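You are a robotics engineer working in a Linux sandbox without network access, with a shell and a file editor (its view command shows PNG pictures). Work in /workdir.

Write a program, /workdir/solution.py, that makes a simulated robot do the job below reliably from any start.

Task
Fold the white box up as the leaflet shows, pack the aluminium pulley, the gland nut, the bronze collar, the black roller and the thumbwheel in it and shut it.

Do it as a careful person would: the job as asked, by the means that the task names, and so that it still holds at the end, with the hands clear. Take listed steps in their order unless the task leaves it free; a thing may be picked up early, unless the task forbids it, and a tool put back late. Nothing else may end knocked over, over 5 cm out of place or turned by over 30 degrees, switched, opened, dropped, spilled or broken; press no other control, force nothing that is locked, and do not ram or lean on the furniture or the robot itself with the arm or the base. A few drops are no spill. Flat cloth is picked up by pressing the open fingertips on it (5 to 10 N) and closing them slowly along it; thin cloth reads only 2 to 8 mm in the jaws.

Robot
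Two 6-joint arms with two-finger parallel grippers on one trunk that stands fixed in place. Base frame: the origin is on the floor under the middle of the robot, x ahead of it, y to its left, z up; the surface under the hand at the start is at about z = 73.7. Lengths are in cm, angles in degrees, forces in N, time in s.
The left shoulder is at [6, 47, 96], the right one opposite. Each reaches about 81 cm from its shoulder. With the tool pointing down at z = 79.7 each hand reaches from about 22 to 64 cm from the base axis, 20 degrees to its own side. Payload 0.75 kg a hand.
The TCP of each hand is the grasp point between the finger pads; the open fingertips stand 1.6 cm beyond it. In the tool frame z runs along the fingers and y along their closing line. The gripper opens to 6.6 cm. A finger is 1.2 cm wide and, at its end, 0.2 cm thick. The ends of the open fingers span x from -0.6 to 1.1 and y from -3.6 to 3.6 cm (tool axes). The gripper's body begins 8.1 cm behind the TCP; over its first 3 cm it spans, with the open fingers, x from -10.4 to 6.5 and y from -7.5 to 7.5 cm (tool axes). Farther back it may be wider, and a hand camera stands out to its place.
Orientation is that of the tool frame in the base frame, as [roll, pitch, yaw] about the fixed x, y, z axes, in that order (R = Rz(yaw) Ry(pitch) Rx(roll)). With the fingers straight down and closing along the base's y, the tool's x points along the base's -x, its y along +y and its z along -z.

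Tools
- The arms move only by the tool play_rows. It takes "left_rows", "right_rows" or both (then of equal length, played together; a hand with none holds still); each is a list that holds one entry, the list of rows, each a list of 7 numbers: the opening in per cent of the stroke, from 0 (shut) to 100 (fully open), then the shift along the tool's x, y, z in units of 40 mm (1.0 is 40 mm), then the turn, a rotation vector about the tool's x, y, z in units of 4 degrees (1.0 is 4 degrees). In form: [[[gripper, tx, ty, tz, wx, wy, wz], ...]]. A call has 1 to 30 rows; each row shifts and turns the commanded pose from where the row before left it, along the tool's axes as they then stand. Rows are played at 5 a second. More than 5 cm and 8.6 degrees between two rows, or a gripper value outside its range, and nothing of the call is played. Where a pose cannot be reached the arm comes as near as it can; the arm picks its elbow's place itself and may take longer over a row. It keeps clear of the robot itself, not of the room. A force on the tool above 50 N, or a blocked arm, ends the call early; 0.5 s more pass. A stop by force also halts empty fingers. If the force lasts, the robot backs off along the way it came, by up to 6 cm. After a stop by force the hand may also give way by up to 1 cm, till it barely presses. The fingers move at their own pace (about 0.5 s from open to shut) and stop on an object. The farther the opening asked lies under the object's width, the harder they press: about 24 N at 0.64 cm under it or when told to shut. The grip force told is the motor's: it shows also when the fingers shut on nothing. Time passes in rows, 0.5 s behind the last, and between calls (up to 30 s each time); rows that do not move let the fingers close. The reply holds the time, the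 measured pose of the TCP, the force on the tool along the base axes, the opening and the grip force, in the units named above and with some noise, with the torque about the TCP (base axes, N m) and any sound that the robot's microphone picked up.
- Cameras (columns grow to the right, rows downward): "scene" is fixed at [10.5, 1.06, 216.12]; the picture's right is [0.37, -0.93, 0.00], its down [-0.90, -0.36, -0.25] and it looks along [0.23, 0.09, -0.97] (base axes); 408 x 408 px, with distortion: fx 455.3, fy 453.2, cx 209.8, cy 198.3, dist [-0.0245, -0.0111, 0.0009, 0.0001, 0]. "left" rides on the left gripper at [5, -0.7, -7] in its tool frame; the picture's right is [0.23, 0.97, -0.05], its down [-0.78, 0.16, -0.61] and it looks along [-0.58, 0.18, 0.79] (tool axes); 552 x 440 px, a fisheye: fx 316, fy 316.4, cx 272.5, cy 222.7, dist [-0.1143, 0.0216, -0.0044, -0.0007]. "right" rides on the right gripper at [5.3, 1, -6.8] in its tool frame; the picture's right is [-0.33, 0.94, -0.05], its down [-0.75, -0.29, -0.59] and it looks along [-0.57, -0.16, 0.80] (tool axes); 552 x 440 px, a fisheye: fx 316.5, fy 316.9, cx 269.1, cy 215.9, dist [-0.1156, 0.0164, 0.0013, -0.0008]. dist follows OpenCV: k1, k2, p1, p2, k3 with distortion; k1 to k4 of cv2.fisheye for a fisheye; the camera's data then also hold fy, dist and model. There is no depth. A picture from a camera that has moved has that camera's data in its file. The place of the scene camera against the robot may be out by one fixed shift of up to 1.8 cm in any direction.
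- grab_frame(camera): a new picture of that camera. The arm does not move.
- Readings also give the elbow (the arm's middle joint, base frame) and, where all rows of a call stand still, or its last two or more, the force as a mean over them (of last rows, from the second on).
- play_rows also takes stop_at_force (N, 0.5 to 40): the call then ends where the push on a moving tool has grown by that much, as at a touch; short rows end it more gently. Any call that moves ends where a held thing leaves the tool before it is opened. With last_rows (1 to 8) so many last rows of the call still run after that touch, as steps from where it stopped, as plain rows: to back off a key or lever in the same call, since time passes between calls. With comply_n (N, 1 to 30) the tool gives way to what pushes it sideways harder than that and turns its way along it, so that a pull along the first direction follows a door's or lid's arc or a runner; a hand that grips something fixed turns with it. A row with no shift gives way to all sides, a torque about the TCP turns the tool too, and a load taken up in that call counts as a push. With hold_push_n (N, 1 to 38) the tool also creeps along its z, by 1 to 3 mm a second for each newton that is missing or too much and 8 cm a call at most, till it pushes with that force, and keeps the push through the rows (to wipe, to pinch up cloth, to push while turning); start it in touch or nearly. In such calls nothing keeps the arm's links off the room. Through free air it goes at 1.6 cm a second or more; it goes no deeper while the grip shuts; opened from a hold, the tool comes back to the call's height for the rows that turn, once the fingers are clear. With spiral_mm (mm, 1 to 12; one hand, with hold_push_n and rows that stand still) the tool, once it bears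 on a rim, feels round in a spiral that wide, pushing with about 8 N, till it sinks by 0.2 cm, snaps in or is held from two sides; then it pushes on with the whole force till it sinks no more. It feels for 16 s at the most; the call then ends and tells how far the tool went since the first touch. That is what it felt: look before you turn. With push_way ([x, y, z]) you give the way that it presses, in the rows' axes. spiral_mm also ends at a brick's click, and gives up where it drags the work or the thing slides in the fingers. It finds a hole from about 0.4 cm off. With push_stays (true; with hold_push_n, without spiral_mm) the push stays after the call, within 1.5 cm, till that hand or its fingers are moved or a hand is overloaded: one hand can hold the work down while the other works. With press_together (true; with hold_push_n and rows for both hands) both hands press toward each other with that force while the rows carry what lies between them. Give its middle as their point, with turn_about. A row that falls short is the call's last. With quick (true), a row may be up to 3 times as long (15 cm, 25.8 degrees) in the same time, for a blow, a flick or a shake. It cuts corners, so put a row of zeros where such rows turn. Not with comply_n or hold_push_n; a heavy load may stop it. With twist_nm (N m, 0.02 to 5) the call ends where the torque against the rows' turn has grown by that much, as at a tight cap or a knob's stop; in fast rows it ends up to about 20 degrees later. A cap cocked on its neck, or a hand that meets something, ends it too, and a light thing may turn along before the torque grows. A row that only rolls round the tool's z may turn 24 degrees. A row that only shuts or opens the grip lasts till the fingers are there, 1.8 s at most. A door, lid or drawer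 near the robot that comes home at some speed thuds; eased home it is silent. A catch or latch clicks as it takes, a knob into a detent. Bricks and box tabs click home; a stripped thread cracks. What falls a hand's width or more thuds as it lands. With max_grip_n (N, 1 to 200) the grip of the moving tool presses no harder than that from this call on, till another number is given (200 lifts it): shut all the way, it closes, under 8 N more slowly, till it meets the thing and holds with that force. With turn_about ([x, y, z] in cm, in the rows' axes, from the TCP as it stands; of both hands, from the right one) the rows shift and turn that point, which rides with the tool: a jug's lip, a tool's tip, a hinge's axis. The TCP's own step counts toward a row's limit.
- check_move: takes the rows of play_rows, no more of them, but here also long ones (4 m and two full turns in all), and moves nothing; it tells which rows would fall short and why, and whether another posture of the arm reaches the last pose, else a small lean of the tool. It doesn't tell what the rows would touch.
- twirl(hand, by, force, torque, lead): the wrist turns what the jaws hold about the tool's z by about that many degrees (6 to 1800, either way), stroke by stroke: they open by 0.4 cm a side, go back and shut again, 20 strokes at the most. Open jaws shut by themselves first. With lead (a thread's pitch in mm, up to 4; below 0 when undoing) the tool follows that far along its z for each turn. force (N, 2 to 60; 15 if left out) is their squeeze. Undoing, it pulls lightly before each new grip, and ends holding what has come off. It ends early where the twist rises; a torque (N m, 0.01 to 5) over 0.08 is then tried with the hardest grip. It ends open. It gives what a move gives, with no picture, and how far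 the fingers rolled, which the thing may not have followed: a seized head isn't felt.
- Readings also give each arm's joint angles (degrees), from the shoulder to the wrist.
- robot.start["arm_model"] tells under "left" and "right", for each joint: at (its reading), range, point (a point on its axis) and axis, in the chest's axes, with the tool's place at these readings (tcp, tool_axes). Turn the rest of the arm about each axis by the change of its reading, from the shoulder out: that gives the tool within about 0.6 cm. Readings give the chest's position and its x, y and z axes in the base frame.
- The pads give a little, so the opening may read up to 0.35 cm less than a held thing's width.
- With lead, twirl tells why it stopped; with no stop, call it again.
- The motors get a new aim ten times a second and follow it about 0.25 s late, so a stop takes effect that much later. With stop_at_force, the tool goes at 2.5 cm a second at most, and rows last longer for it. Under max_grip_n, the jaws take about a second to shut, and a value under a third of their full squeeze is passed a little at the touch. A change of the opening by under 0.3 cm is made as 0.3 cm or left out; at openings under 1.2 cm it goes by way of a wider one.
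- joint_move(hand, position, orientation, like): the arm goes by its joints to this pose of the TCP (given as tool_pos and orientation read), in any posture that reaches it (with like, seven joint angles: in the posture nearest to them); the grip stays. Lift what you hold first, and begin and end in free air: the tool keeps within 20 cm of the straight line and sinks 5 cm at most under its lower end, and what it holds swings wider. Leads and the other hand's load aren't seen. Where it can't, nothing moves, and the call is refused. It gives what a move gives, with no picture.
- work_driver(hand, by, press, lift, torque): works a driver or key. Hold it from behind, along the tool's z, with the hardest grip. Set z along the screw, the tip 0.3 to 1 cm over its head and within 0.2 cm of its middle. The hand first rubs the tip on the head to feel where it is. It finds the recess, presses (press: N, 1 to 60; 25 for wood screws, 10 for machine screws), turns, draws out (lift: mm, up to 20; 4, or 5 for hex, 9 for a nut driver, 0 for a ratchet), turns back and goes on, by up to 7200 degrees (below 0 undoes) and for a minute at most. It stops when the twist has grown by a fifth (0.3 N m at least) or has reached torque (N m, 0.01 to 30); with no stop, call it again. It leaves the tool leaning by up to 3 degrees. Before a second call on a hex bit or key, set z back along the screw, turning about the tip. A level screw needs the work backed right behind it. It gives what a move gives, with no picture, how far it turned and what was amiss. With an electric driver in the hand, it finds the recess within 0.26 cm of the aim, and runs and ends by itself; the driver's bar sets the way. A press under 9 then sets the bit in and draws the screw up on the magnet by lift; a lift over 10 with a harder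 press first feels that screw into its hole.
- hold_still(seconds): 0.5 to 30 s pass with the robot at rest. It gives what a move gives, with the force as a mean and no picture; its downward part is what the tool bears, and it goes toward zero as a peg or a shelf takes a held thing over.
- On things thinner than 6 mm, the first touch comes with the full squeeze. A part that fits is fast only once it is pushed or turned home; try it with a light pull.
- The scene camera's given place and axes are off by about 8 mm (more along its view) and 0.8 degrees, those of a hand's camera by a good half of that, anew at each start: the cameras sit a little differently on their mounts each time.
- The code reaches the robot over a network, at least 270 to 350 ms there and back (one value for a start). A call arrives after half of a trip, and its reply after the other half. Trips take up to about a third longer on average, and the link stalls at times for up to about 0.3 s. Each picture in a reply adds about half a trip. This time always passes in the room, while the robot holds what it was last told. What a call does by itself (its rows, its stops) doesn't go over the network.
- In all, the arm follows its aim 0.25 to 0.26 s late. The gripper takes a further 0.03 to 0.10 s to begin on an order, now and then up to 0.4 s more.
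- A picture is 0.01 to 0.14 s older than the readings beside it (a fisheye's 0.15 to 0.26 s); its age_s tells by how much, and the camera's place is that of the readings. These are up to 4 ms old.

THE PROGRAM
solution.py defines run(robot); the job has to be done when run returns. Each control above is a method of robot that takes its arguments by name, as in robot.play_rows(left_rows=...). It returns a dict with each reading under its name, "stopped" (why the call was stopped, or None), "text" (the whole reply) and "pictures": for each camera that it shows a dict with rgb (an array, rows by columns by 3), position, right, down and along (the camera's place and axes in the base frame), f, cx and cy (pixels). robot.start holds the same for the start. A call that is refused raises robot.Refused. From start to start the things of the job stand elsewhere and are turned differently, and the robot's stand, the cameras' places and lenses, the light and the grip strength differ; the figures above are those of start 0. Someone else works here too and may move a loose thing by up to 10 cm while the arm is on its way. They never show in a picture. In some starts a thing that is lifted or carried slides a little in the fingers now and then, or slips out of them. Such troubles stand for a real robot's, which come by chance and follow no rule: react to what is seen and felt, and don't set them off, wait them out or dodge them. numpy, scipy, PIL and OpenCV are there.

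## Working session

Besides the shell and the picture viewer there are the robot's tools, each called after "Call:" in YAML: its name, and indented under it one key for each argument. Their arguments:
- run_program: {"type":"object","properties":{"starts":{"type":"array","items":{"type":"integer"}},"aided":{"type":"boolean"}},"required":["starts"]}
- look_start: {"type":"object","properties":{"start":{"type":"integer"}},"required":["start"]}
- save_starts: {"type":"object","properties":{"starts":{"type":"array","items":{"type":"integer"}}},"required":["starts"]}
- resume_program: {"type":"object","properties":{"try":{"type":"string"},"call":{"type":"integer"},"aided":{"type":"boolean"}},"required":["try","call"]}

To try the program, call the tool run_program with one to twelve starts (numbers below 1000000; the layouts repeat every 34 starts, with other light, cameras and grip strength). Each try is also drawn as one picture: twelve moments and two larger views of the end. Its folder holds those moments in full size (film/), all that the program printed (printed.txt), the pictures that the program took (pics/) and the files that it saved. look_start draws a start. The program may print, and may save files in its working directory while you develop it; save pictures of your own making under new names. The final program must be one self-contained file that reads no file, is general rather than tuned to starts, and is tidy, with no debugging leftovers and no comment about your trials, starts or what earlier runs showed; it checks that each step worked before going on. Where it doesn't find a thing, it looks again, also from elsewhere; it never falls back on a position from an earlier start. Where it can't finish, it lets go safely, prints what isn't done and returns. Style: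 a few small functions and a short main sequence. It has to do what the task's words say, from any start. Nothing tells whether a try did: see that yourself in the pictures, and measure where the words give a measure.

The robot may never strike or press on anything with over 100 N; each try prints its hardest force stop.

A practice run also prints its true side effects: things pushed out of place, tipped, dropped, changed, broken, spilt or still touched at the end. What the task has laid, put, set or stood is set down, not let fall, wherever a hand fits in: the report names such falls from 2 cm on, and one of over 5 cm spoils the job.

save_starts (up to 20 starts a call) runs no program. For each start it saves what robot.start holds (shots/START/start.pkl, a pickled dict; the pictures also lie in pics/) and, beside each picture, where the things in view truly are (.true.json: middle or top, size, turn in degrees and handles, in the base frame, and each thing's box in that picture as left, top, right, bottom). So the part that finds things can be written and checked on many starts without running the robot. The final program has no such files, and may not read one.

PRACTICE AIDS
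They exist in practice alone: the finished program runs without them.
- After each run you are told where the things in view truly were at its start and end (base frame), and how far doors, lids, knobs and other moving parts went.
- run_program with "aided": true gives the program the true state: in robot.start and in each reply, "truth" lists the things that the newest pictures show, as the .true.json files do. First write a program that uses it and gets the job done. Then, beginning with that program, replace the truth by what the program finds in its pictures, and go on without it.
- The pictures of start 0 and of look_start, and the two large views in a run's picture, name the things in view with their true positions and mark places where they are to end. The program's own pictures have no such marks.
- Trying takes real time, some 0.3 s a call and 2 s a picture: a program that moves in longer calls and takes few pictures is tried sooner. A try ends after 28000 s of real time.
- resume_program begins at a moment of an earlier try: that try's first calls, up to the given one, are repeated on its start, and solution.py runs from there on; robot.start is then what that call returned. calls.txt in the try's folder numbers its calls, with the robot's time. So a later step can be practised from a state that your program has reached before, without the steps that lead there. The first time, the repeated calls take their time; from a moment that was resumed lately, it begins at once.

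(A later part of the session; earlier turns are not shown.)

```bash
cd /workdir && ls && ls dev tmp | head -100 && cat mk.sh
```

```text
dev
last.sh
mk.sh
pics
rec.py
runs
shots
show.sh
solution.py
start0
tmp
dev:
arm.py
base0.py
box.py
cam.py
devlog.py
dry.py
e1.py
e10.py
e11.py
e12.py
e13.py
e14.py
e15.py
e16.py
e17.py
e2.py
e2lib.py
e3.py
e4.py
e5.py
e6.py
e7.py
e8.py
e9.py
flat.py
kin.py
lid.py
p0.py
steps.py
x0.py
x1.py

tmp:
L.py
a.png
fits.pkl
geom.py
id.py
id2.py
k.py
log.txt
m0.png
m1.png
m2.png
m3.png
mount.pkl
probe.txt
rec.pkl
rec.py
survey.py
t.py
t2.py
t3.py
t4.py
t5.py
t6.py
t7.py
top.py
#!/bin/bash
cd /workdir; cat dev/arm.py dev/box.py dev/devlog.py dev/x0.py "$@" > solution.py && rm -f tmp/log.txt tmp/rec.pkl && python dev/dry.py
```

```bash
cd /workdir && cat dev/arm.py dev/box.py
```

```text
import copy

import cv2
import numpy as np
from scipy.optimize import least_squares
from scipy.spatial.transform import Rotation as Rot

X, Y, Z = np.eye(3)
SIDE = {'left': 1.0, 'right': -1.0}
SHOULDER = {hand: np.array([6, 47 * s, 96]) for hand, s in SIDE.items()}
UPPER_ARM, FOREARM, WRIST_TO_TCP = np.array([5.955, 0.0, 30.0]), 30.0, 19.97
TIP = np.array([0.27, 0.0, 1.58])
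TOOL_AXES = np.array([[0, 0, 1.0], [0, 1, 0], [-1, 0, 0]])
JOINT_RANGE = np.radians([[-170, 170], [-100, 67], [20, 174], [-170, 170], [8, 122], [-171, 171]])
STIFFNESS = np.array([80.0, 350, 280, 65, 120, 20])
FRICTION = np.radians([0.25, 0.2, 0.45, 0.08, 0.15, 0.3])
LOAD_FRICTION = np.radians([0, 0.072, 0, 0, 0, 0])


def unit(v):
    return np.asarray(v, float) / np.linalg.norm(v)


def turn(axis, angle):
    """Rotation matrix about a unit axis by an angle in radians."""
    k = np.array([[0, -axis[2], axis[1]], [axis[2], 0, -axis[0]], [-axis[1], axis[0], 0]])
    return np.eye(3) + np.sin(angle) * k + (1 - np.cos(angle)) * k @ k


def rotvec(R):
    return Rot.from_matrix(R).as_rotvec()


def rotmat(v):
    return Rot.from_rotvec(v).as_matrix()


def frame(z, x):
    """Tool orientation with the fingers along z and the camera's side toward x."""
    z = unit(z)
    x = unit(x - z * np.dot(x, z))
    return np.column_stack([x, np.cross(z, x), z])


def chain(hand, q):
    """Joint axes, points on them, fingertip position and tool orientation."""
    s = -SIDE[hand]
    waist = turn(Z, s * q[0])
    shoulder = SHOULDER[hand]
    elbow = shoulder + waist @ turn(Y, q[1]) @ UPPER_ARM
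    fore = waist @ turn(Y, q[1] + q[2] - np.pi / 2) @ turn(X, s * q[3])
    wrist = elbow + fore[:, 0] * FOREARM
    R = fore @ turn(Y, q[4]) @ turn(X, s * q[5]) @ TOOL_AXES
    axes = np.array([s * Z, waist[:, 1], waist[:, 1], s * fore[:, 0], fore[:, 1], s * R[:, 2]])
    return axes, np.array([shoulder, shoulder, elbow, wrist, wrist, wrist]), wrist + R @ (WRIST_TO_TCP * Z + TIP), R


def wrist_from_shoulder(hand, tip, R):
    return tip - R @ (WRIST_TO_TCP * Z + TIP) - SHOULDER[hand]


def solve_joints(hand, tip, R):
    """Joint angles that put the fingertips at a pose, or point the stretched arm at it."""
    s, w = -SIDE[hand], wrist_from_shoulder(hand, tip, R)
    upper, bend = np.linalg.norm(UPPER_ARM), np.arctan2(UPPER_ARM[0], UPPER_ARM[2])
    d = min(np.linalg.norm(w), upper + FOREARM - 0.01)
    lift = np.arccos((upper ** 2 + d ** 2 - FOREARM ** 2) / (2 * upper * d))
    elbow = np.pi - np.arccos((upper ** 2 + FOREARM ** 2 - d ** 2) / (2 * upper * FOREARM))
    arm = [s * np.arctan2(w[1], w[0]), np.arccos(unit(w)[2]) - lift - bend, elbow + bend]
    M = (turn(Z, s * arm[0]) @ turn(Y, arm[1] + arm[2] - np.pi / 2)).T @ R @ TOOL_AXES.T
    return np.array(arm + [s * np.arctan2(M[1, 0], -M[2, 0]), np.arccos(np.clip(M[0, 0], -1, 1)),
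                           s * np.arctan2(M[0, 1], M[0, 2])])


def gravity_torque(hand, q):
    axes, points, tip, R = chain(hand, q)
    shoulder, elbow, wrist = points[1:4]
    torque = np.zeros(6)
    for joints, mass, place in ((2, 0.79, 0.31 * shoulder + 0.69 * elbow), (3, 0.73, 0.38 * elbow + 0.62 * wrist),
                                (6, 0.72, tip + R @ [-1.9, 0, -12.0])):
        torque[:joints] += np.sum(axes * np.cross(place - points, -0.0981 * mass * Z), axis=1)[:joints]
    return torque


class Arm:
    """One arm: its readings, its commanded pose and its calibration."""

    def __init__(self, hand, reading):
        self.hand, self.offset, self.shift = hand, np.zeros(6), np.zeros(3)
        self.lean, self.push, self.grip = np.zeros(6), np.zeros(3), 100.0
        self.read(reading)
        self.command = chain(hand, self.q)[2:]
        self.aim = self.q.copy()
        self.goal = self.pose()

    def read(self, reading):
        h = self.hand
        q = np.radians(np.delete(reading[h + '_joint angles'], 2))
        seen = Rot.from_euler('xyz', reading[h + '_orientation'], degrees=True).as_matrix()
        axes, points, tip, R = chain(h, q)
        A = np.vstack([np.cross(axes, tip - points).T * 0.06, axes.T, np.eye(6)])
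        b = np.r_[(reading[h + '_tool_pos'] + seen @ TIP - tip) * 0.06, rotvec(seen @ R.T), np.zeros(6)]
        self.q = q + np.linalg.lstsq(A, b, rcond=None)[0]
        self.width, self.force = reading[h + '_width'], np.array(reading[h + '_ft_force'])

    def pose(self):
        tip, R = chain(self.hand, self.q + self.offset)[2:]
        return tip + self.shift, R

    def joints_for(self, tip, R):
        q = solve_joints(self.hand, tip - self.shift, R) - self.offset
        if np.any(q < JOINT_RANGE[:, 0]) or np.any(q > JOINT_RANGE[:, 1]):
            raise Stuck(f'the {self.hand} hand cannot reach {np.round(tip, 1)}')
        return q

    def slack(self, path):
        """How much reach and joint travel is left along a path, in cm (four degrees count as one)."""
        q = np.unwrap([solve_joints(self.hand, to['tip'] - self.shift, to['R']) - self.offset for to in path], axis=0)
        q -= 2 * np.pi * np.round(q.mean(axis=0) / (2 * np.pi))
        reach = max(np.linalg.norm(wrist_from_shoulder(self.hand, to['tip'] - self.shift, to['R'])) for to in path)
        travel = np.minimum(q.min(axis=0) - JOINT_RANGE[:, 0], JOINT_RANGE[:, 1] - q.max(axis=0))
        return np.r_[59.3 - reach, np.degrees(travel) / 4]

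    def give(self, way):
        """How far the tips yield along a direction, in cm for each newton."""
        axes, points, tip, _ = chain(self.hand, self.q)
        return np.sum((np.cross(axes, tip - points) @ way) ** 2 / STIFFNESS) / 100

    def rows_to(self, tip, R, grip, push):
        """Rows that bring the true fingertips to a pose, allowing for sag, friction and a wanted push."""
        q = self.joints_for(tip, R)
        self.lean = np.clip(self.lean + (q - self.aim) / np.radians(0.06), -1, 1)
        self.aim, self.goal, self.grip, self.push = q, (tip, R), grip, push
        axes, points = chain(self.hand, q)[:2]
        weight = gravity_torque(self.hand, q)
        q = q + (np.cross(axes, tip - points) @ push / 100 - weight) / STIFFNESS
        q = q + self.lean * (FRICTION + LOAD_FRICTION * np.abs(weight))
        (p0, R0), (p1, R1) = self.command, chain(self.hand, q)[2:]
        self.command = p1, R1
        shift, spin = p1 - R1 @ TIP - p0 + R0 @ TIP, rotvec(R0.T @ R1)
        n = int(max(np.linalg.norm(shift) / 4.8, np.linalg.norm(spin) / np.radians(8.4))) + 1
        return [[float(v) for v in (grip, *(shift @ R0 @ rotmat(spin * i / n) / n / 4), *(np.degrees(spin) / n / 4))]
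                for i in range(n)]


class Stuck(Exception):
    """A step cannot be carried out."""


class Hands:
    def __init__(self, robot):
        self.robot = robot
        self.arm = {h: Arm(h, robot.start) for h in SIDE}
        self.reply = robot.start

    def take(self, reply):
        self.reply = reply
        for arm in self.arm.values():
            arm.read(reply)
        dev_reply(self, reply)

    def go(self, hand, to):
        """Swing by the joints through free air to a waypoint."""
        arm = self.arm[hand]
        aim = arm.joints_for(to['tip'], to['R'])
        q = aim - gravity_torque(hand, aim) / STIFFNESS
        tip, R = chain(hand, q)[2:]
        for _ in range(4):
            try:
                reply = self.robot.joint_move(hand=hand, position=(tip - R @ TIP).tolist(),
                                              orientation=Rot.from_matrix(R).as_euler('xyz', degrees=True).tolist(),
                                              like=np.insert(np.degrees(q), 2, 0).tolist())
                break
            except self.robot.Refused:
                continue
        else:
            raise Stuck(f'the {hand} arm finds no way to {np.round(tip, 1)}')
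        arm.lean = np.sign(aim - arm.aim)
        arm.command, arm.aim, arm.goal, arm.push = (tip, R), aim, (to['tip'], to['R']), 0 * Z
        self.take(reply)

    def park(self, hand):
        rest = np.array([30, 46 * SIDE[hand], 100.0])
        if np.any(self.arm[hand].goal[0] != rest):
            self.go(hand, dict(tip=rest, R=frame(-Z, -X)))

    def play(self, paths, step=2.5, wait=0, **options):
        """Run each hand through its waypoints (dicts of tip, R, grip, push), both hands in step."""
        rows = {h: [] for h in paths}
        for points in zip(*paths.values()):
            legs, n = {}, 1
            for h, to in zip(paths, points):
                arm = self.arm[h]
                p, R = arm.goal
                shift, spin = to.get('tip', p) - p, rotvec(R.T @ to.get('R', R))
                legs[h] = p, shift, R, spin, to.get('grip', arm.grip), arm.push, to.get('push', arm.push) - arm.push
                n = max(n, np.linalg.norm(shift) / step, np.linalg.norm(spin) / np.radians(7), np.linalg.norm(legs[h][-1]) / 4)
            for t in np.linspace(0, 1, int(np.ceil(n)) + 1)[1:]:
                for h, (p, shift, R, spin, grip, push, more) in legs.items():
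                    rows[h] += self.arm[h].rows_to(p + t * shift, R @ rotmat(t * spin), grip, push + t * more)
                for h in rows:
                    rows[h] += [[rows[h][-1][0]] + [0.0] * 6] * (max(map(len, rows.values())) - len(rows[h]))
        for h in rows:
            rows[h] += [[rows[h][-1][0]] + [0.0] * 6] * wait
        for i in range(0, max(map(len, rows.values())), 30):
            self.take(self.robot.play_rows(**{h + '_rows': [rows[h][i:i + 30]] for h in rows}, **options))
            if self.reply['stopped']:
                raise Stuck(self.reply['stopped'])

    def move(self, hand, step=2.5, wait=0, **to):
        self.play({hand: [to]}, step, wait)

    def error(self, hand):
        return self.arm[hand].pose()[0] - self.arm[hand].goal[0]


def mirrored(half):
    return half + [(-x, y) for x, y in half[::-1]]


# The blank in cm from the middle of its floor, x away from the robot and y toward the lid.
# Each panel: its parent, a point on its crease, the way from the crease outward, its outline.
PANELS = {
    'floor': (None, None, None, mirrored([(10.15, -8.15), (10.15, 8.15)])),
    'front wall': ('floor', (0, -8.15), -Y, mirrored([(10.3, -13.25), (10.3, -8.15)])),
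    'wall top': ('front wall', (0, -13.25), -Y, mirrored([(10.0, -13.93), (10.0, -13.25)])),
    'inner wall': ('wall top', (0, -13.93), -Y, mirrored(
        [(4.0, -18.85), (4.1, -19.1), (7.3, -19.1), (7.4, -18.85), (9.7, -18.85), (9.95, -13.93)])),
    'back wall': ('floor', (0, 8.15), Y, mirrored([(10.15, 8.15), (10.15, 13.26)])),
    'lid': ('back wall', (0, 13.26), Y, mirrored([(9.8, 13.26), (9.8, 28.58)])),
    'flap': ('lid', (0, 28.58), Y, mirrored([(9.2, 28.58), (8.2, 32.8)])),
}
for name, s in (('near', -1), ('far', 1)):
    PANELS[name + ' side'] = ('floor', (10.15 * s, 0), s * X, [
        (s * x, y) for x, y in [(10.15, -7.83), (15.27, -7.83), (15.27, 7.83), (10.15, 7.83)]])
    PANELS[name + ' front ear'] = (name + ' side', (12.7 * s, -7.83), -Y, [
        (s * x, y) for x, y in [(10.4, -13.7), (14.1, -13.7), (15.1, -11.9), (15.1, -7.83), (10.4, -7.83)]])
    PANELS[name + ' back ear'] = (name + ' side', (12.7 * s, 7.83), Y, [
        (s * x, y) for x, y in [(10.4, 7.83), (15.1, 7.83), (15.1, 11.8), (14.1, 13.55), (10.4, 13.55)]])
    PANELS[name + ' wing'] = ('lid', (9.7 * s, 22.3), s * X, [
        (s * x, y) for x, y in [(9.7, 13.7), (11.5, 14.6), (13, 16.2), (14.1, 18.3), (14.1, 26.3), (9.7, 27.8)]])
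HALF_CARD = 0.15


class Box:
    """Where the blank lies and how far each of its creases is folded, in degrees."""

    def __init__(self, middle, yaw):
        self.middle, self.yaw = np.array(middle, float), yaw
        self.way = 1.0 if np.cos(yaw) > 0 else -1.0
        self.lid_hand, self.front_hand = list(SIDE)[::int(self.way)]
        self.fold = {name: 0.0 for name in PANELS}

    def axes(self):
        return turn(Z, self.yaw) * [self.way, 1, 1]

    def at(self, point):
        return self.middle + np.asarray(point) @ self.axes().T

    def folded(self, name, flat, **fold):
        """Points of a panel, given as they lie in the flat blank, in the floor's axes."""
        parent, crease, out, _ = PANELS[name]
        if parent is None:
            return np.asarray(flat, float)
        crease, angle = np.array([*crease, 0]), np.radians(fold.get(name, self.fold[name]))
        return self.folded(parent, crease + (flat - crease) @ turn((out[1], -out[0], 0), angle).T, **fold)

    def corners(self, name):
        return self.at(self.folded(name, np.array([(x, y, 0.0) for x, y in PANELS[name][3]])))

    def place(self):
        return np.array([*self.middle[:2], self.yaw])

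    def put(self, place):
        self.middle, self.yaw = np.array([place[0], place[1], self.middle[2]]), place[2]
        return self
```

```bash
cd /workdir && cat dev/steps.py dev/lid.py
```

```text
OTHER = {'left': 'right', 'right': 'left'}
CREASE_MOMENT = 1.5
# Balls (middle in tool axes from the fingertips, radius) that cover the open gripper and its cameras.
HAND = np.array([(x, s * y, z, r) for x, y, z, r in [(0, 3.4, -0.5, 0.5), (-0.3, 4.2, -4, 1.3), (-0.5, 5.2, -8, 2.2),
                                                     (0, 5.4, -11.2, 2.2)] for s in (1, -1)]
                + [(4.8, 0, -9.2, 2.4), (-8, 0, -11.8, 3), (-4, 0, -13.5, 3), (0, 0, -15, 4), (0, 0, -21.5, 4.5)])


def sind(a):
    return np.sin(np.radians(a))


def cosd(a):
    return np.cos(np.radians(a))


def at_rest(angle):
    """Where a crease comes to rest after it was folded this far."""
    return max(0.0, 0.59 * (angle - 11.5))


def toward_box(box, hand):
    return -Y if hand == box.lid_hand else Y


def waypoint(box, point, z, x, grip=100, finger=0 * X, push=0 * X):
    """Puts the lowest corner of the fingertips, or of the pad on the side `finger`, at a point of the box."""
    A = box.axes()
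    R = frame(A @ z, A @ x)
    corner = -0.49 * np.clip(R[2, 0] * 5, -1, 1) * R[:, 0] + np.sign(R[:, 1] @ A @ finger) * 0.033 * grip * R[:, 1]
    return dict(tip=box.at(point) - corner, R=R, grip=grip, push=A @ push)


def balls(path):
    return np.concatenate([to['tip'] + HAND[:, :3] @ to['R'].T for to in path]), np.tile(HAND[:, 3], len(path))


def gap_to_stand(points):
    return ((points - [17.8, 0, 84]) @ np.array([X, unit([0.15, 0, 1])]).T).max(axis=1)


def slack(job, box, paths):
    """The room, in cm, that the box and the hands' paths have left from each of their limits."""
    left = [job.leaflet.gap(box.corners(name)).min() for name in PANELS]
    left += list(job.table.inside(box.at([[-2, -4, 0], [-2, 8, 0]])))
    for hand, path in paths.items():
        p, r = balls(path)
        left += [*job.hands.arm[hand].slack(path), (job.leaflet.gap(p) - r).min(), (gap_to_stand(p) - r).min()]
    if len(paths) == 2:
        (p, r), (q, s) = map(balls, paths.values())
        left.append((np.linalg.norm(p[:, None] - q, axis=2) - r[:, None] - s).min())
    return np.array(left)


def best_place(job, box, plan):
    """The nearest place for the box at which the paths of plan(box) have room, and how much they have."""
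    def room(place):
        trial = copy.copy(box).put(place)
        return slack(job, trial, plan(trial))
    here, scale = box.place(), np.array([1, 1, 0.05])
    if room(here).min() > 1.0:
        return here, room(here).min()
    step = least_squares(lambda d: np.r_[np.minimum(room(here + d * scale) - 2.2, 0), 0.04 * d], np.zeros(3), ftol=0.01, x_scale=5).x
    best = here + step * scale
    return (best, room(best).min()) if room(best).min() > room(here).min() + 0.4 else (here, room(here).min())


def make_room(job, plan):
    for _ in range(3):
        place, room = best_place(job, job.box, plan)
        log('   place', vec(place * [1, 1, 57.3], 1), f'room {room:.1f}')
        if np.all(place == job.box.place()):
            return
        slide_box(job, place)
        job.look()


def hold_path(box, hand, spot, force=30, tilt=38):
    """Down from above until the fingertips press on a spot of the blank."""
    distance = np.linalg.norm((box.at([*spot, 0]) - SHOULDER[hand])[:2])
    way, tilt = toward_box(box, hand), min(tilt, np.interp(distance, [35, 62], [0, 38]))
    return [waypoint(box, [*spot, z], way * sind(tilt) - Z * cosd(tilt), -way, grip=50, push=-f * Z)
            for z, f in ((10, 0), (0.7, 0), (HALF_CARD, force))]


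def run_path(hands, hand, path, **how):
    hands.go(hand, path[0])
    hands.play({hand: path}, **how)


def let_go(hands, *which, up=10):
    hands.play({h: [dict(push=0 * Z, tip=hands.arm[h].pose()[0]), dict(tip=hands.arm[h].pose()[0] + up * Z)] for h in which})


def begin_step(job, hand, path, spot, tilt=38):
    """Make room for path(box), hold the blank down with the other hand, and go to the path's start."""
    def hold(box):
        return hold_path(box, OTHER[hand], spot, tilt=tilt)
    make_room(job, lambda box: {hand: path(box), OTHER[hand]: hold(box)[1:]})
    run_path(job.hands, OTHER[hand], hold(job.box))
    job.see()
    job.hands.go(hand, path(job.box)[0])


def end_step(job, hand):
    job.hands.park(hand)
    let_go(job.hands, OTHER[hand])
    job.look()


def against_holder(job, hand, path):
    """One hand follows a path while the other pushes back; the box goes where the holding hand goes."""
    holder = job.hands.arm[OTHER[hand]]
    before = holder.pose()[0]
    job.hands.play({hand: path, holder.hand: [dict(push=holder.push * Z - to['push'] * [0.8, 0.8, 0]) for to in path]})
    job.box.middle[:2] += (holder.pose()[0] - before)[:2]


def slide_box(job, place):
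    hands, box = job.hands, job.box
    spots = {box.lid_hand: (0, 22), box.front_hand: (0, -3)}
    def pressing(place):
        return {hand: hold_path(copy.copy(box).put(place), hand, spot, 8)[-1] for hand, spot in spots.items()}
    for hand, spot in spots.items():
        run_path(hands, hand, hold_path(box, hand, spot, 8))
    way = [pressing(p) for p in np.linspace(box.place(), place, 8)]
    hands.play({hand: [to[hand] for to in way] for hand in spots}, step=1)
    hands.play({hand: [dict(tip=way[-1][hand]['tip'] - hands.error(hand) * [1, 1, 0])] for hand in spots}, step=0.3)
    let_go(hands, *spots)
    box.put(place)


class Arc:
    """The way of one fingertip round a crease of the floor."""

    def __init__(self, box, hand, name, along, reach, lean, tilt=0, depth=1.1):
        self.box, self.hand, self.name = box, hand, name
        self.reach, self.lean, self.tilt, self.depth = reach, lean, tilt, depth
        _, crease, self.out, outline = PANELS[name]
        self.side = toward_box(box, hand) if self.out[0] else X
        self.hinge = np.array([*crease, 0]) + along * np.abs(self.side)
        self.moment = CREASE_MOMENT * np.ptp(np.array(outline) @ self.side[:2])

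    def radial(self, angle):
        return self.out * cosd(angle) + Z * sind(angle)

    def at(self, angle, beyond=0.0, up=0.0, push=0 * Z):
        z = -cosd(self.tilt) * self.radial(90 - self.lean) + sind(self.tilt) * self.side
        point = self.hinge + (self.reach + beyond) * self.radial(angle) + up * Z
        return waypoint(self.box, point, z, -self.side, finger=self.out, push=push)

    def behind(self, angle, force=0.0):
        """The fingertip on the panel's outer face, pushing it round."""
        return self.at(angle, np.interp(angle, [0, 50], [-0.3 - 0.2 * self.depth, -self.depth]), push=force * self.radial(angle + 90))

    def outline(self, angle):
        return [self.at(0, 1, 10), self.at(0, 1.3)] + [self.behind(a) for a in np.linspace(0, angle, 4)[1:]]


def lift_edge(job, arc, force, top):
    """Press a pad against a flat panel's edge and carry the edge up until the crease has taken a set."""
    out, lift = arc.out, 0.8 * arc.moment / arc.reach
    against_holder(job, arc.hand, [
        arc.at(0, 0.9, 3), arc.at(0, 0.9, 0.3), arc.at(0, 0.8, -0.12, -4 * Z),
        arc.at(0, 0.3, -0.12, -4 * Z - 2 * out), arc.at(0, 0, -0.12, -4 * Z - force * out)])
    against_holder(job, arc.hand, [
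        arc.at(a, 0, -0.1, lift * min(a / 10, 1) * arc.radial(a + 90) - force * arc.radial(a))
        for a in np.linspace(0, top, 10)] + [arc.at(top, 0.2), arc.at(top, 1.3), arc.at(top / 2, 1.3)])
    arc.box.fold[arc.name] = at_rest(top)


def push_round(job, hand, pose, angles, force):
    """Follow pose(angle, force) through the angles, adding force wherever the fingertip lags."""
    arm, most = job.hands.arm[hand], 2 * force + 12
    for i, (a, b) in enumerate(zip(angles + angles[-1:] * 4, angles[1:] + angles[-1:] * 4)):
        against_holder(job, hand, [pose(t, force) for t in np.linspace(a, b, int((b - a) / 8) + 2)[1:]])
        way = pose(b, 1)['push']
        lag = (pose(b, 0)['tip'] - arm.pose()[0]) @ way
        DEV.get('quiet') or log('   round', round(b), f'{force:.1f} lag {lag:.2f}')
        if i >= len(angles) - 2 and lag < 0.3:
            break
        force = np.clip(force + 0.9 * lag / arm.give(way), 0, most)
    return force


def fold_over(job, arc, angle):
    """Get under a raised edge and fold the panel over by an angle."""
    box, low = arc.box, 15 / arc.reach
    job.hands.play({arc.hand: [arc.at(low, 1.3), arc.behind(low)]})
    angles = [*np.linspace(low, 0.85 * angle, 5), angle]
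    force = push_round(job, arc.hand, arc.behind, angles, arc.moment / (arc.reach - arc.depth))
    rest = box.fold[arc.name] = at_rest(angle)
    back = rest - 60 / arc.reach
    against_holder(job, arc.hand, [arc.behind(a, force * max(0, a - rest) / (angle - rest))
                                   for a in np.linspace(angle, back, 9)] + [arc.at(back, 1.5), arc.at(back, 1.5, 4)])


def pinch_path(box, name, spot, along, camera, angles, grip, back=0.0):
    """Fingers that point along `along` and hold a panel at a spot, at each of the fold angles."""
    path = []
    for angle in angles:
        flat = np.array([*spot, 0]) - back * along + np.array([0 * X, along, camera])
        p, z, x = box.at(box.folded(name, flat, **{name: angle}))
        path.append(dict(tip=p, R=frame(z - p, x - p), grip=grip, push=0 * Z))
    return path


def raise_side(job, name):
    s, hand = PANELS[name][2][0], job.box.front_hand
    log('==', name)
    shape = dict(along=-3, reach=5.12, lean=12, tilt=32 if s > 0 else 16)
    begin_step(job, hand, lambda box: Arc(box, hand, name, **shape).outline(162), (-5 * s, -2.5))
    arc = Arc(job.box, hand, name, **shape)
    for force in (18, 22, 25):
        lift_edge(job, arc, force, 42)
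        job.feel()
        if job.box.fold[name] > 5:
            break
    fold_over(job, arc, 162)
    end_step(job, hand)


def ear_path(box, name):
    """Take an ear by its faces from above, roll it round its crease and let it go at rest."""
    side, (x, _), out, _ = PANELS[name]
    s, now, rest = np.sign(x), box.fold[name], at_rest(158)
    upright = copy.deepcopy(box)
    upright.fold[side] = 88.5

    def path(angles, grip, back=0.0):
        return pinch_path(upright, name, (13.5 * s, 11.6 * out[1]), -s * X, s * out, angles, grip, back)
    roll = path([0, 0, 0, *np.linspace(0, 163, 12), 163, 163, 163, *np.linspace(163, rest, 6)], 0)
    take = [dict(to, R=roll[0]['R']) for to in path([0.6 * now], 100, 7) + path([0.6 * now], 100) + path([0.3 * now], 60)]
    return take + roll + path([rest] * 3, 45) + path([rest], 45, 7)


def fold_ear(job, name):
    log('==', name)
    y = PANELS[name][2][1]
    hand = job.box.lid_hand if y > 0 else job.box.front_hand
    begin_step(job, hand, lambda box: ear_path(box, name), (0, -16 * y))
    job.hands.play({hand: ear_path(job.box, name)})
    job.box.fold[name] = at_rest(158)
    end_step(job, hand)


def roll_pose(box, angle, force, grip=100):
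    """The inner finger on the inner wall, which stands at an angle to the table."""
    front = np.interp(angle, [20, 122, 140, 170, 230, 270], [0, 88, 90, 88, 88, 90])
    way = angle + np.interp(angle, [60, 120, 150, 180, 230], [-10, -10, 10, 10, 0])
    fold = {'front wall': front, 'wall top': min(0.85 * (angle - front), 90)}
    fold['inner wall'] = angle - sum(fold.values())
    spot = np.interp(angle, [120, 170, 230, 270], [-16.7, -17.5, -17.5, -18.4])
    point, lean = box.folded('inner wall', np.array([0, spot, -0.2]), **fold), np.interp(angle, [110, 200], [35, 0])
    return waypoint(box, point, Y * sind(lean) - Z * cosd(lean), -X, grip, finger=Y, push=force * (Y * sind(way) + Z * cosd(way)))


def close_front(job):
    hands, box, hand = job.hands, job.box, job.box.front_hand
    log('== front')
    def arcs(box):
        return Arc(box, hand, 'wall top', 0, 5.6, 20), Arc(box, hand, 'front wall', 0, 10.4, 35, depth=2.8)
    begin_step(job, hand, lambda box: arcs(box)[0].outline(50) + arcs(box)[1].outline(90)
               + [roll_pose(box, a, 0) for a in (45, 120, 180, 270)], (0, 4))
    top, wall = arcs(box)
    for force in (22, 24, 26):
        lift_edge(job, top, force, 50)
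        job.feel()
        if box.fold['wall top'] > 5:
            break
    fold_over(job, wall, 90)
    roll_inner_wall(job)
    end_step(job, hand)


def roll_inner_wall(job):
    hands, box = job.hands, job.box
    hand, first = box.front_hand, roll_pose(box, 45, 0)
    away = box.axes() @ -Y
    hands.play({hand: [dict(first, tip=first['tip'] + 3.5 * away + 8 * Z), dict(first, tip=first['tip'] + 3.5 * away), first]})
    push_round(job, hand, lambda a, f: roll_pose(box, a, f), [45, 120], 4)
    force = push_round(job, hand, lambda a, f: roll_pose(box, a, f), [120, 150, 180, 205, 230], 6)
    DEV['quiet'] = 0
    against_holder(job, hand, [roll_pose(box, a, force * f, g) for a, f, g in
                               zip(np.linspace(230, 255, 6), np.linspace(1, 0.5, 6), np.linspace(75, 45, 6))])
    hands.play({hand: [roll_pose(box, 270, 0, 15) | dict(grip=g) for g in (45, 30, 15, 0)]}, wait=4)
    for f in (8, 16, 24):
        if hands.arm[hand].width > 1.2:
            against_holder(job, hand, [roll_pose(box, 270, f, 15) | dict(grip=0)])
    against_holder(job, hand, [roll_pose(box, 270, 0, 15) | dict(grip=0)])
    hands.move(hand, grip=60, wait=3)
    let_go(hands, hand)
    box.fold.update({'front wall': 90, 'wall top': 90, 'inner wall': 90})


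def on_panel(box, name, point, z, x, grip, **fold):
    """A waypoint given in the flat blank's axes that rides on a panel."""
    p, z, x = box.at(box.folded(name, np.array(point) + np.array([0 * X, z, x]), **fold))
    return dict(tip=p, R=frame(z - p, x - p), grip=grip, push=0 * Z)


def raise_lid(job):
    hand = job.box.lid_hand
    log('== lid')
    def arc(box):
        return Arc(box, hand, 'back wall', 0, 24.65, 25, depth=3)
    begin_step(job, hand, lambda box: arc(box).outline(100), (0, -2.5), tilt=20)
    for force in (11, 14, 17):
        lift_edge(job, arc(job.box), force, 30)
        job.feel()
        if job.box.fold['back wall'] + job.box.fold['lid'] > 2:
            break
    fold_over(job, arc(job.box), 100)
    end_step(job, hand)


def wing_path(box, name, camera):
    """Take a wing by its faces and roll it round its crease."""
    out, rest = PANELS[name][2], at_rest(130)
    z = -Y * cosd(35) - out * sind(35)

    def at(angle, grip, back=0.0):
        return on_panel(box, name, 12.5 * out + 24.6 * Y - back * z, z, camera * out, grip, **{name: angle})
    roll = [at(a, 0) for a in (0, 0, 0, *np.linspace(0, 135, 10), 135, 135, 135, *np.linspace(135, rest, 5))]
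    return [at(0, 70, 7), at(0, 70)] + roll + [at(rest, 45)] * 3 + [at(rest, 45, 7)]


def flap_path(box):
    """Take the flap by its faces and roll it round its crease, dipping the lid to give the wrist room."""
    now, rest = box.fold['back wall'], at_rest(125)

    def at(angle, grip, back=0.0):
        fold = {'flap': angle, 'back wall': np.interp(angle, [rest, 130], [now, 15])}
        return on_panel(box, 'flap', (30.6 + back) * Y, -Y, -X, grip, **fold)
    roll = [at(a, 0) for a in (0, 0, 0, *np.linspace(0, 130, 12), 130, 130, 130, *np.linspace(130, rest, 7))]
    return [at(0, 70, 7), at(0, 70)] + roll + [at(rest, 45)] * 3 + [at(rest, 45, 7)]


def flatten_path(box, name, camera, width):
    """Slide the open jaws over a half-folded edge of the lid and squeeze it nearly flat."""
    _, crease, out, _ = PANELS[name]
    z = unit(-out - Y)
    end = np.array([*crease, 0]) - 4.6 * out - 0.8 * np.abs(out[0]) * Y

    def at(back, opening, behind):
        return on_panel(box, 'lid', end + back * out + (opening / 2 - behind) * Z, z, camera, opening / 0.066)
    return [at(11, 4, 1), at(8, 4, 1), at(3, 4, 1), at(0.8, 3.4, 0.5), at(0, 2, 0.2)] + [at(0, width, 0.15)] * 6 + [
        at(0, 3, 0.3), at(1.5, 6.4, 1), at(9, 6.4, 1)]


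def lid_step(job, path):
    hand = job.box.lid_hand
    begin_step(job, hand, path, (0, -3), tilt=20)
    p = path(job.box)
    for i in range(0, len(p), 4):
        job.hands.play({hand: p[i:i + 4]}, step=1.5)
    end_step(job, hand)
```

```bash
cd /workdir && cat dev/devlog.py dev/x0.py dev/x1.py dev/e17.py; cat tmp/k.py; cat rec.py
```

```text
import pickle
np.set_printoptions(precision=2, suppress=True, linewidth=220)
SHORT = {'left side': 'Ls', 'right side': 'Rs', 'left front ear': 'Lfe', 'right front ear': 'Rfe', 'left back ear': 'Lbe', 'right back ear': 'Rbe', 'front wall': 'F', 'wall top': 'T', 'inner wall': 'I', 'back wall': 'B', 'lid': 'Lid', 'left lid wing': 'Lw', 'right lid wing': 'Rw', 'lid flap': 'Fl'}
TRUTH = {}
NCALL = [0]
def log(*a):
    with open('log.txt', 'a') as f: print(*a, file=f)
DEV = {}
PIV = {'Ls': (-10.15, 0), 'Rs': (10.15, 0), 'F': (0, -8.15), 'B': (0, 8.15)}
def truth(reply):
    P, yaws, b = [], [], None
    for t in reply.get('truth') or []:
        n = t['name']
        if n == 'white box': b = t; P.append((0, 0, *t['centre'][:2])); yaws.append(t['yaw'])
        elif n[10:] in SHORT:
            k = SHORT[n[10:]]; TRUTH[k] = t['now']
            if k in PIV: P.append((*PIV[k], *t['pivot'][:2]))
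            if k == 'Lid' and abs(TRUTH.get('B', 0)) < 2: P.append((0, 13.26, *t['pivot'][:2]))
            if k == 'Fl' and abs(TRUTH.get('B', 0)) + abs(TRUTH.get('Lid', 0)) < 2: P.append((0, 28.58, *t['pivot'][:2]))
        elif 'white' not in n: DEV[n] = t
    if b:
        P = np.array(P); u = (P[:, 0] + 1j * P[:, 1]) * np.exp(1j * np.radians(b['yaw'])); v = P[:, 2] + 1j * P[:, 3]
        d = np.angle(np.sum(np.conj(u - u.mean()) * (v - v.mean())) + 33); c = v.mean() - u.mean() * np.exp(1j * d)
        TRUTH['box'] = (round(float(c.real), 1), round(float(c.imag), 1), b['centre'][2], round(float(b['yaw'] + np.degrees(d)), 1), b['tilt'])
    return ' '.join(f'{k}={v}' if k == 'box' else f'{k}={round(v)}' for k, v in TRUTH.items() )
LAST = ['']
ORIGIN = np.zeros(3)
def vec(v, d=2): return '[' + ' '.join(f'{x:.{d}f}' for x in v) + ']'
def dev_reply(H, r):
    DEV['H'] = H
    extra = [l[:130] for l in r['text'].split('\n') if not l.startswith(('left_', 'right_', 'chest', 'time_s', 'left joints', 'right joints'))]
    t = truth(r); parts = []
    for h, a in H.arm.items():
        p = a.pose()[0]
        if np.linalg.norm(p - getattr(a, 'shown', 0)) > 0.15:
            parts.append(f"{h[0]}{vec((p-DEV['box'].middle)@DEV['box'].axes() if 'box' in DEV else p,1)} e{vec(p-a.goal[0])} F{vec(a.force,0)} w{a.width:.1f}"); a.shown = p; a.shown_goal = a.goal
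    if not DEV.get('quiet') or extra or r['stopped']: log(f"{r['time_s']:.0f}", *parts, ' '.join(w for w in t.replace(', ', ',').split() if w not in LAST[0].replace(', ', ',').split()), r['stopped'] or '', *extra); LAST[0] = t
    with open('rec.pkl', 'ab') as f:
        pickle.dump(dict(t=r['time_s'], truth=dict(TRUTH), **{h: dict(q=a.q, cmd=a.command, aim=a.aim, lean=a.lean.copy(), push=a.push, pose=a.pose(), goal=a.goal, F=a.force, M=r[h + '_wrist_torque'], w=a.width, gf=r[h + '_grip_force']) for h, a in H.arm.items()}), f)

CALS={10:({'left':[-0.25, -0.22, 0.14, -1.1, -0.39, -0.03, -0.62, -0.57, -0.16],'right':[0.33, -0.2, 0.23, -0.55, -0.6, -2.32, 0.03, -0.13, -0.11]},[43.3,2.2,73.22]),
 0:({'left':[-0.21,-0.28,0.19,0.93,-0.6,0.91,-0.22,-0.05,-0.1],'right':[0.2,-0.17,0.25,-2.02,-0.99,0.01,-0.75,0.31,-0.27]},[41.6,4.1,73.8]),
 2:({'left':[-0.63,-0.28,0.5,2.66,-2.73,4.0,-0.61,0.29,0.16],'right':[-0.99,-0.37,0.29,2.04,0.4,-1.78,0,-0.01,-0.1]},[43.5,-9.0,73.6])}
NAME={'near side':'Ls','far side':'Rs','near front ear':'Lfe','far front ear':'Rfe','near back ear':'Lbe','far back ear':'Rbe','front wall':'F','wall top':'T','inner wall':'I','back wall':'B','lid':'Lid','near wing':'Lw','far wing':'Rw','flap':'Fl'}
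def begin(robot):
    H=Hands(robot)
    for h in SIDE: H.park(h)
    truth(robot.grab_frame(camera='scene'))
    cal,c=CALS[10]
    for h,a in H.arm.items(): a.offset=np.radians(cal[h][:6]); a.shift=np.array(cal[h][6:]); a.goal=a.pose()
    box=Box(c,0.0); DEV['box']=box; see(H,box,False)
    return H,box
def see(H,box,grab=True):
    if grab: log('  seen',*[w for w in truth(H.robot.grab_frame(camera='scene')).split() if not w.endswith(('=0','=-0'))])
    if DEV.get('dry'):
        return
    box.middle[:2]=TRUTH['box'][:2]; box.yaw=np.radians(TRUTH['box'][3])
    for k,v in NAME.items(): box.fold[k]=TRUTH.get(v,0)

def run(robot):
    if DEV.get('dry'): return main(robot)
    try: main(robot)
    except Exception:
        import traceback; log(traceback.format_exc()[-700:])
class Plane:
    def __init__(s,p,n): s.p,s.n=np.array(p,float),unit(n)
    def gap(s,P): return (P-s.p)@s.n
    inside=gap
class Job:
    def __init__(s,robot,dry=None,**folds):
        s.hands,s.box=begin(robot); s.leaflet=Plane([66,0,73],[-0.9,0.2,0.42]); s.table=Plane([27,0,73],[1,0,0])
        if DEV.get('dry') and dry: s.box.put(dry)
        for k in NAME:
            for part,v in folds.items():
                if part.replace('_',' ') in k and (DEV.get('dry') or NAME[k] not in TRUTH): s.box.fold[k]=TRUTH[NAME[k]]=v
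    def see(s): see(s.hands,s.box)
    def feel(s): see(s.hands,s.box,False)
    def look(s):
        for h in SIDE: s.hands.park(h)
        s.see()
def main(robot):
    job=Job(robot,(45,-5.9,0.09),side=88,_ear=80); DEV['quiet']=1
    close_front(job)
import pickle,types
for f in('arm','box','steps','lid','x1'): exec(open(f'/workdir/dev/{f}.py').read())
np.set_printoptions(precision=1,suppress=True,linewidth=200)
st=pickle.load(open('/workdir/shots/10/start.pkl','rb')); A={h:Arm(h,st) for h in SIDE}
job=types.SimpleNamespace(hands=types.SimpleNamespace(arm=A),leaflet=Plane([66,0,73],[-0.9,0.2,0.42]),table=Plane([27,0,73],[1,0,0]))
import pickle,numpy as np,sys,subprocess
d=sys.argv[1]
d=subprocess.getoutput(f'/workdir/last.sh {d}') if d.isdigit() else '/workdir/runs/'+d
t0,t1=float(sys.argv[2]),float(sys.argv[3]); keys=sys.argv[4:]
f=open(d+'/rec.pkl','rb'); R=[]
while True:
    try: R.append(pickle.load(f))
    except EOFError: break
v=lambda a,n=1:'['+' '.join(f'{x:.{n}f}' for x in a)+']'
for r in R:
    if t0<r['t']<t1:
        b=r['truth'].get('box',(0,0,0,0)); c,s=np.cos(np.radians(b[3])),np.sin(np.radians(b[3])); A=np.array([[c,-s,0],[s,c,0],[0,0,1]])
        print(f"{r['t']:.0f}",*[h[0]+v((r[h]['pose'][0]-b[:3])@A)+'e'+v((r[h]['pose'][0]-r[h]['goal'][0])@A)+'p'+v(r[h]['push']@A,0)+f"w{r[h]['w']:.1f}" for h in('left','right') if abs(r[h]['pose'][0][1])<44],v(b[:4]),*[f"{k}={r['truth'].get(k,0):.0f}" for k in keys])
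```

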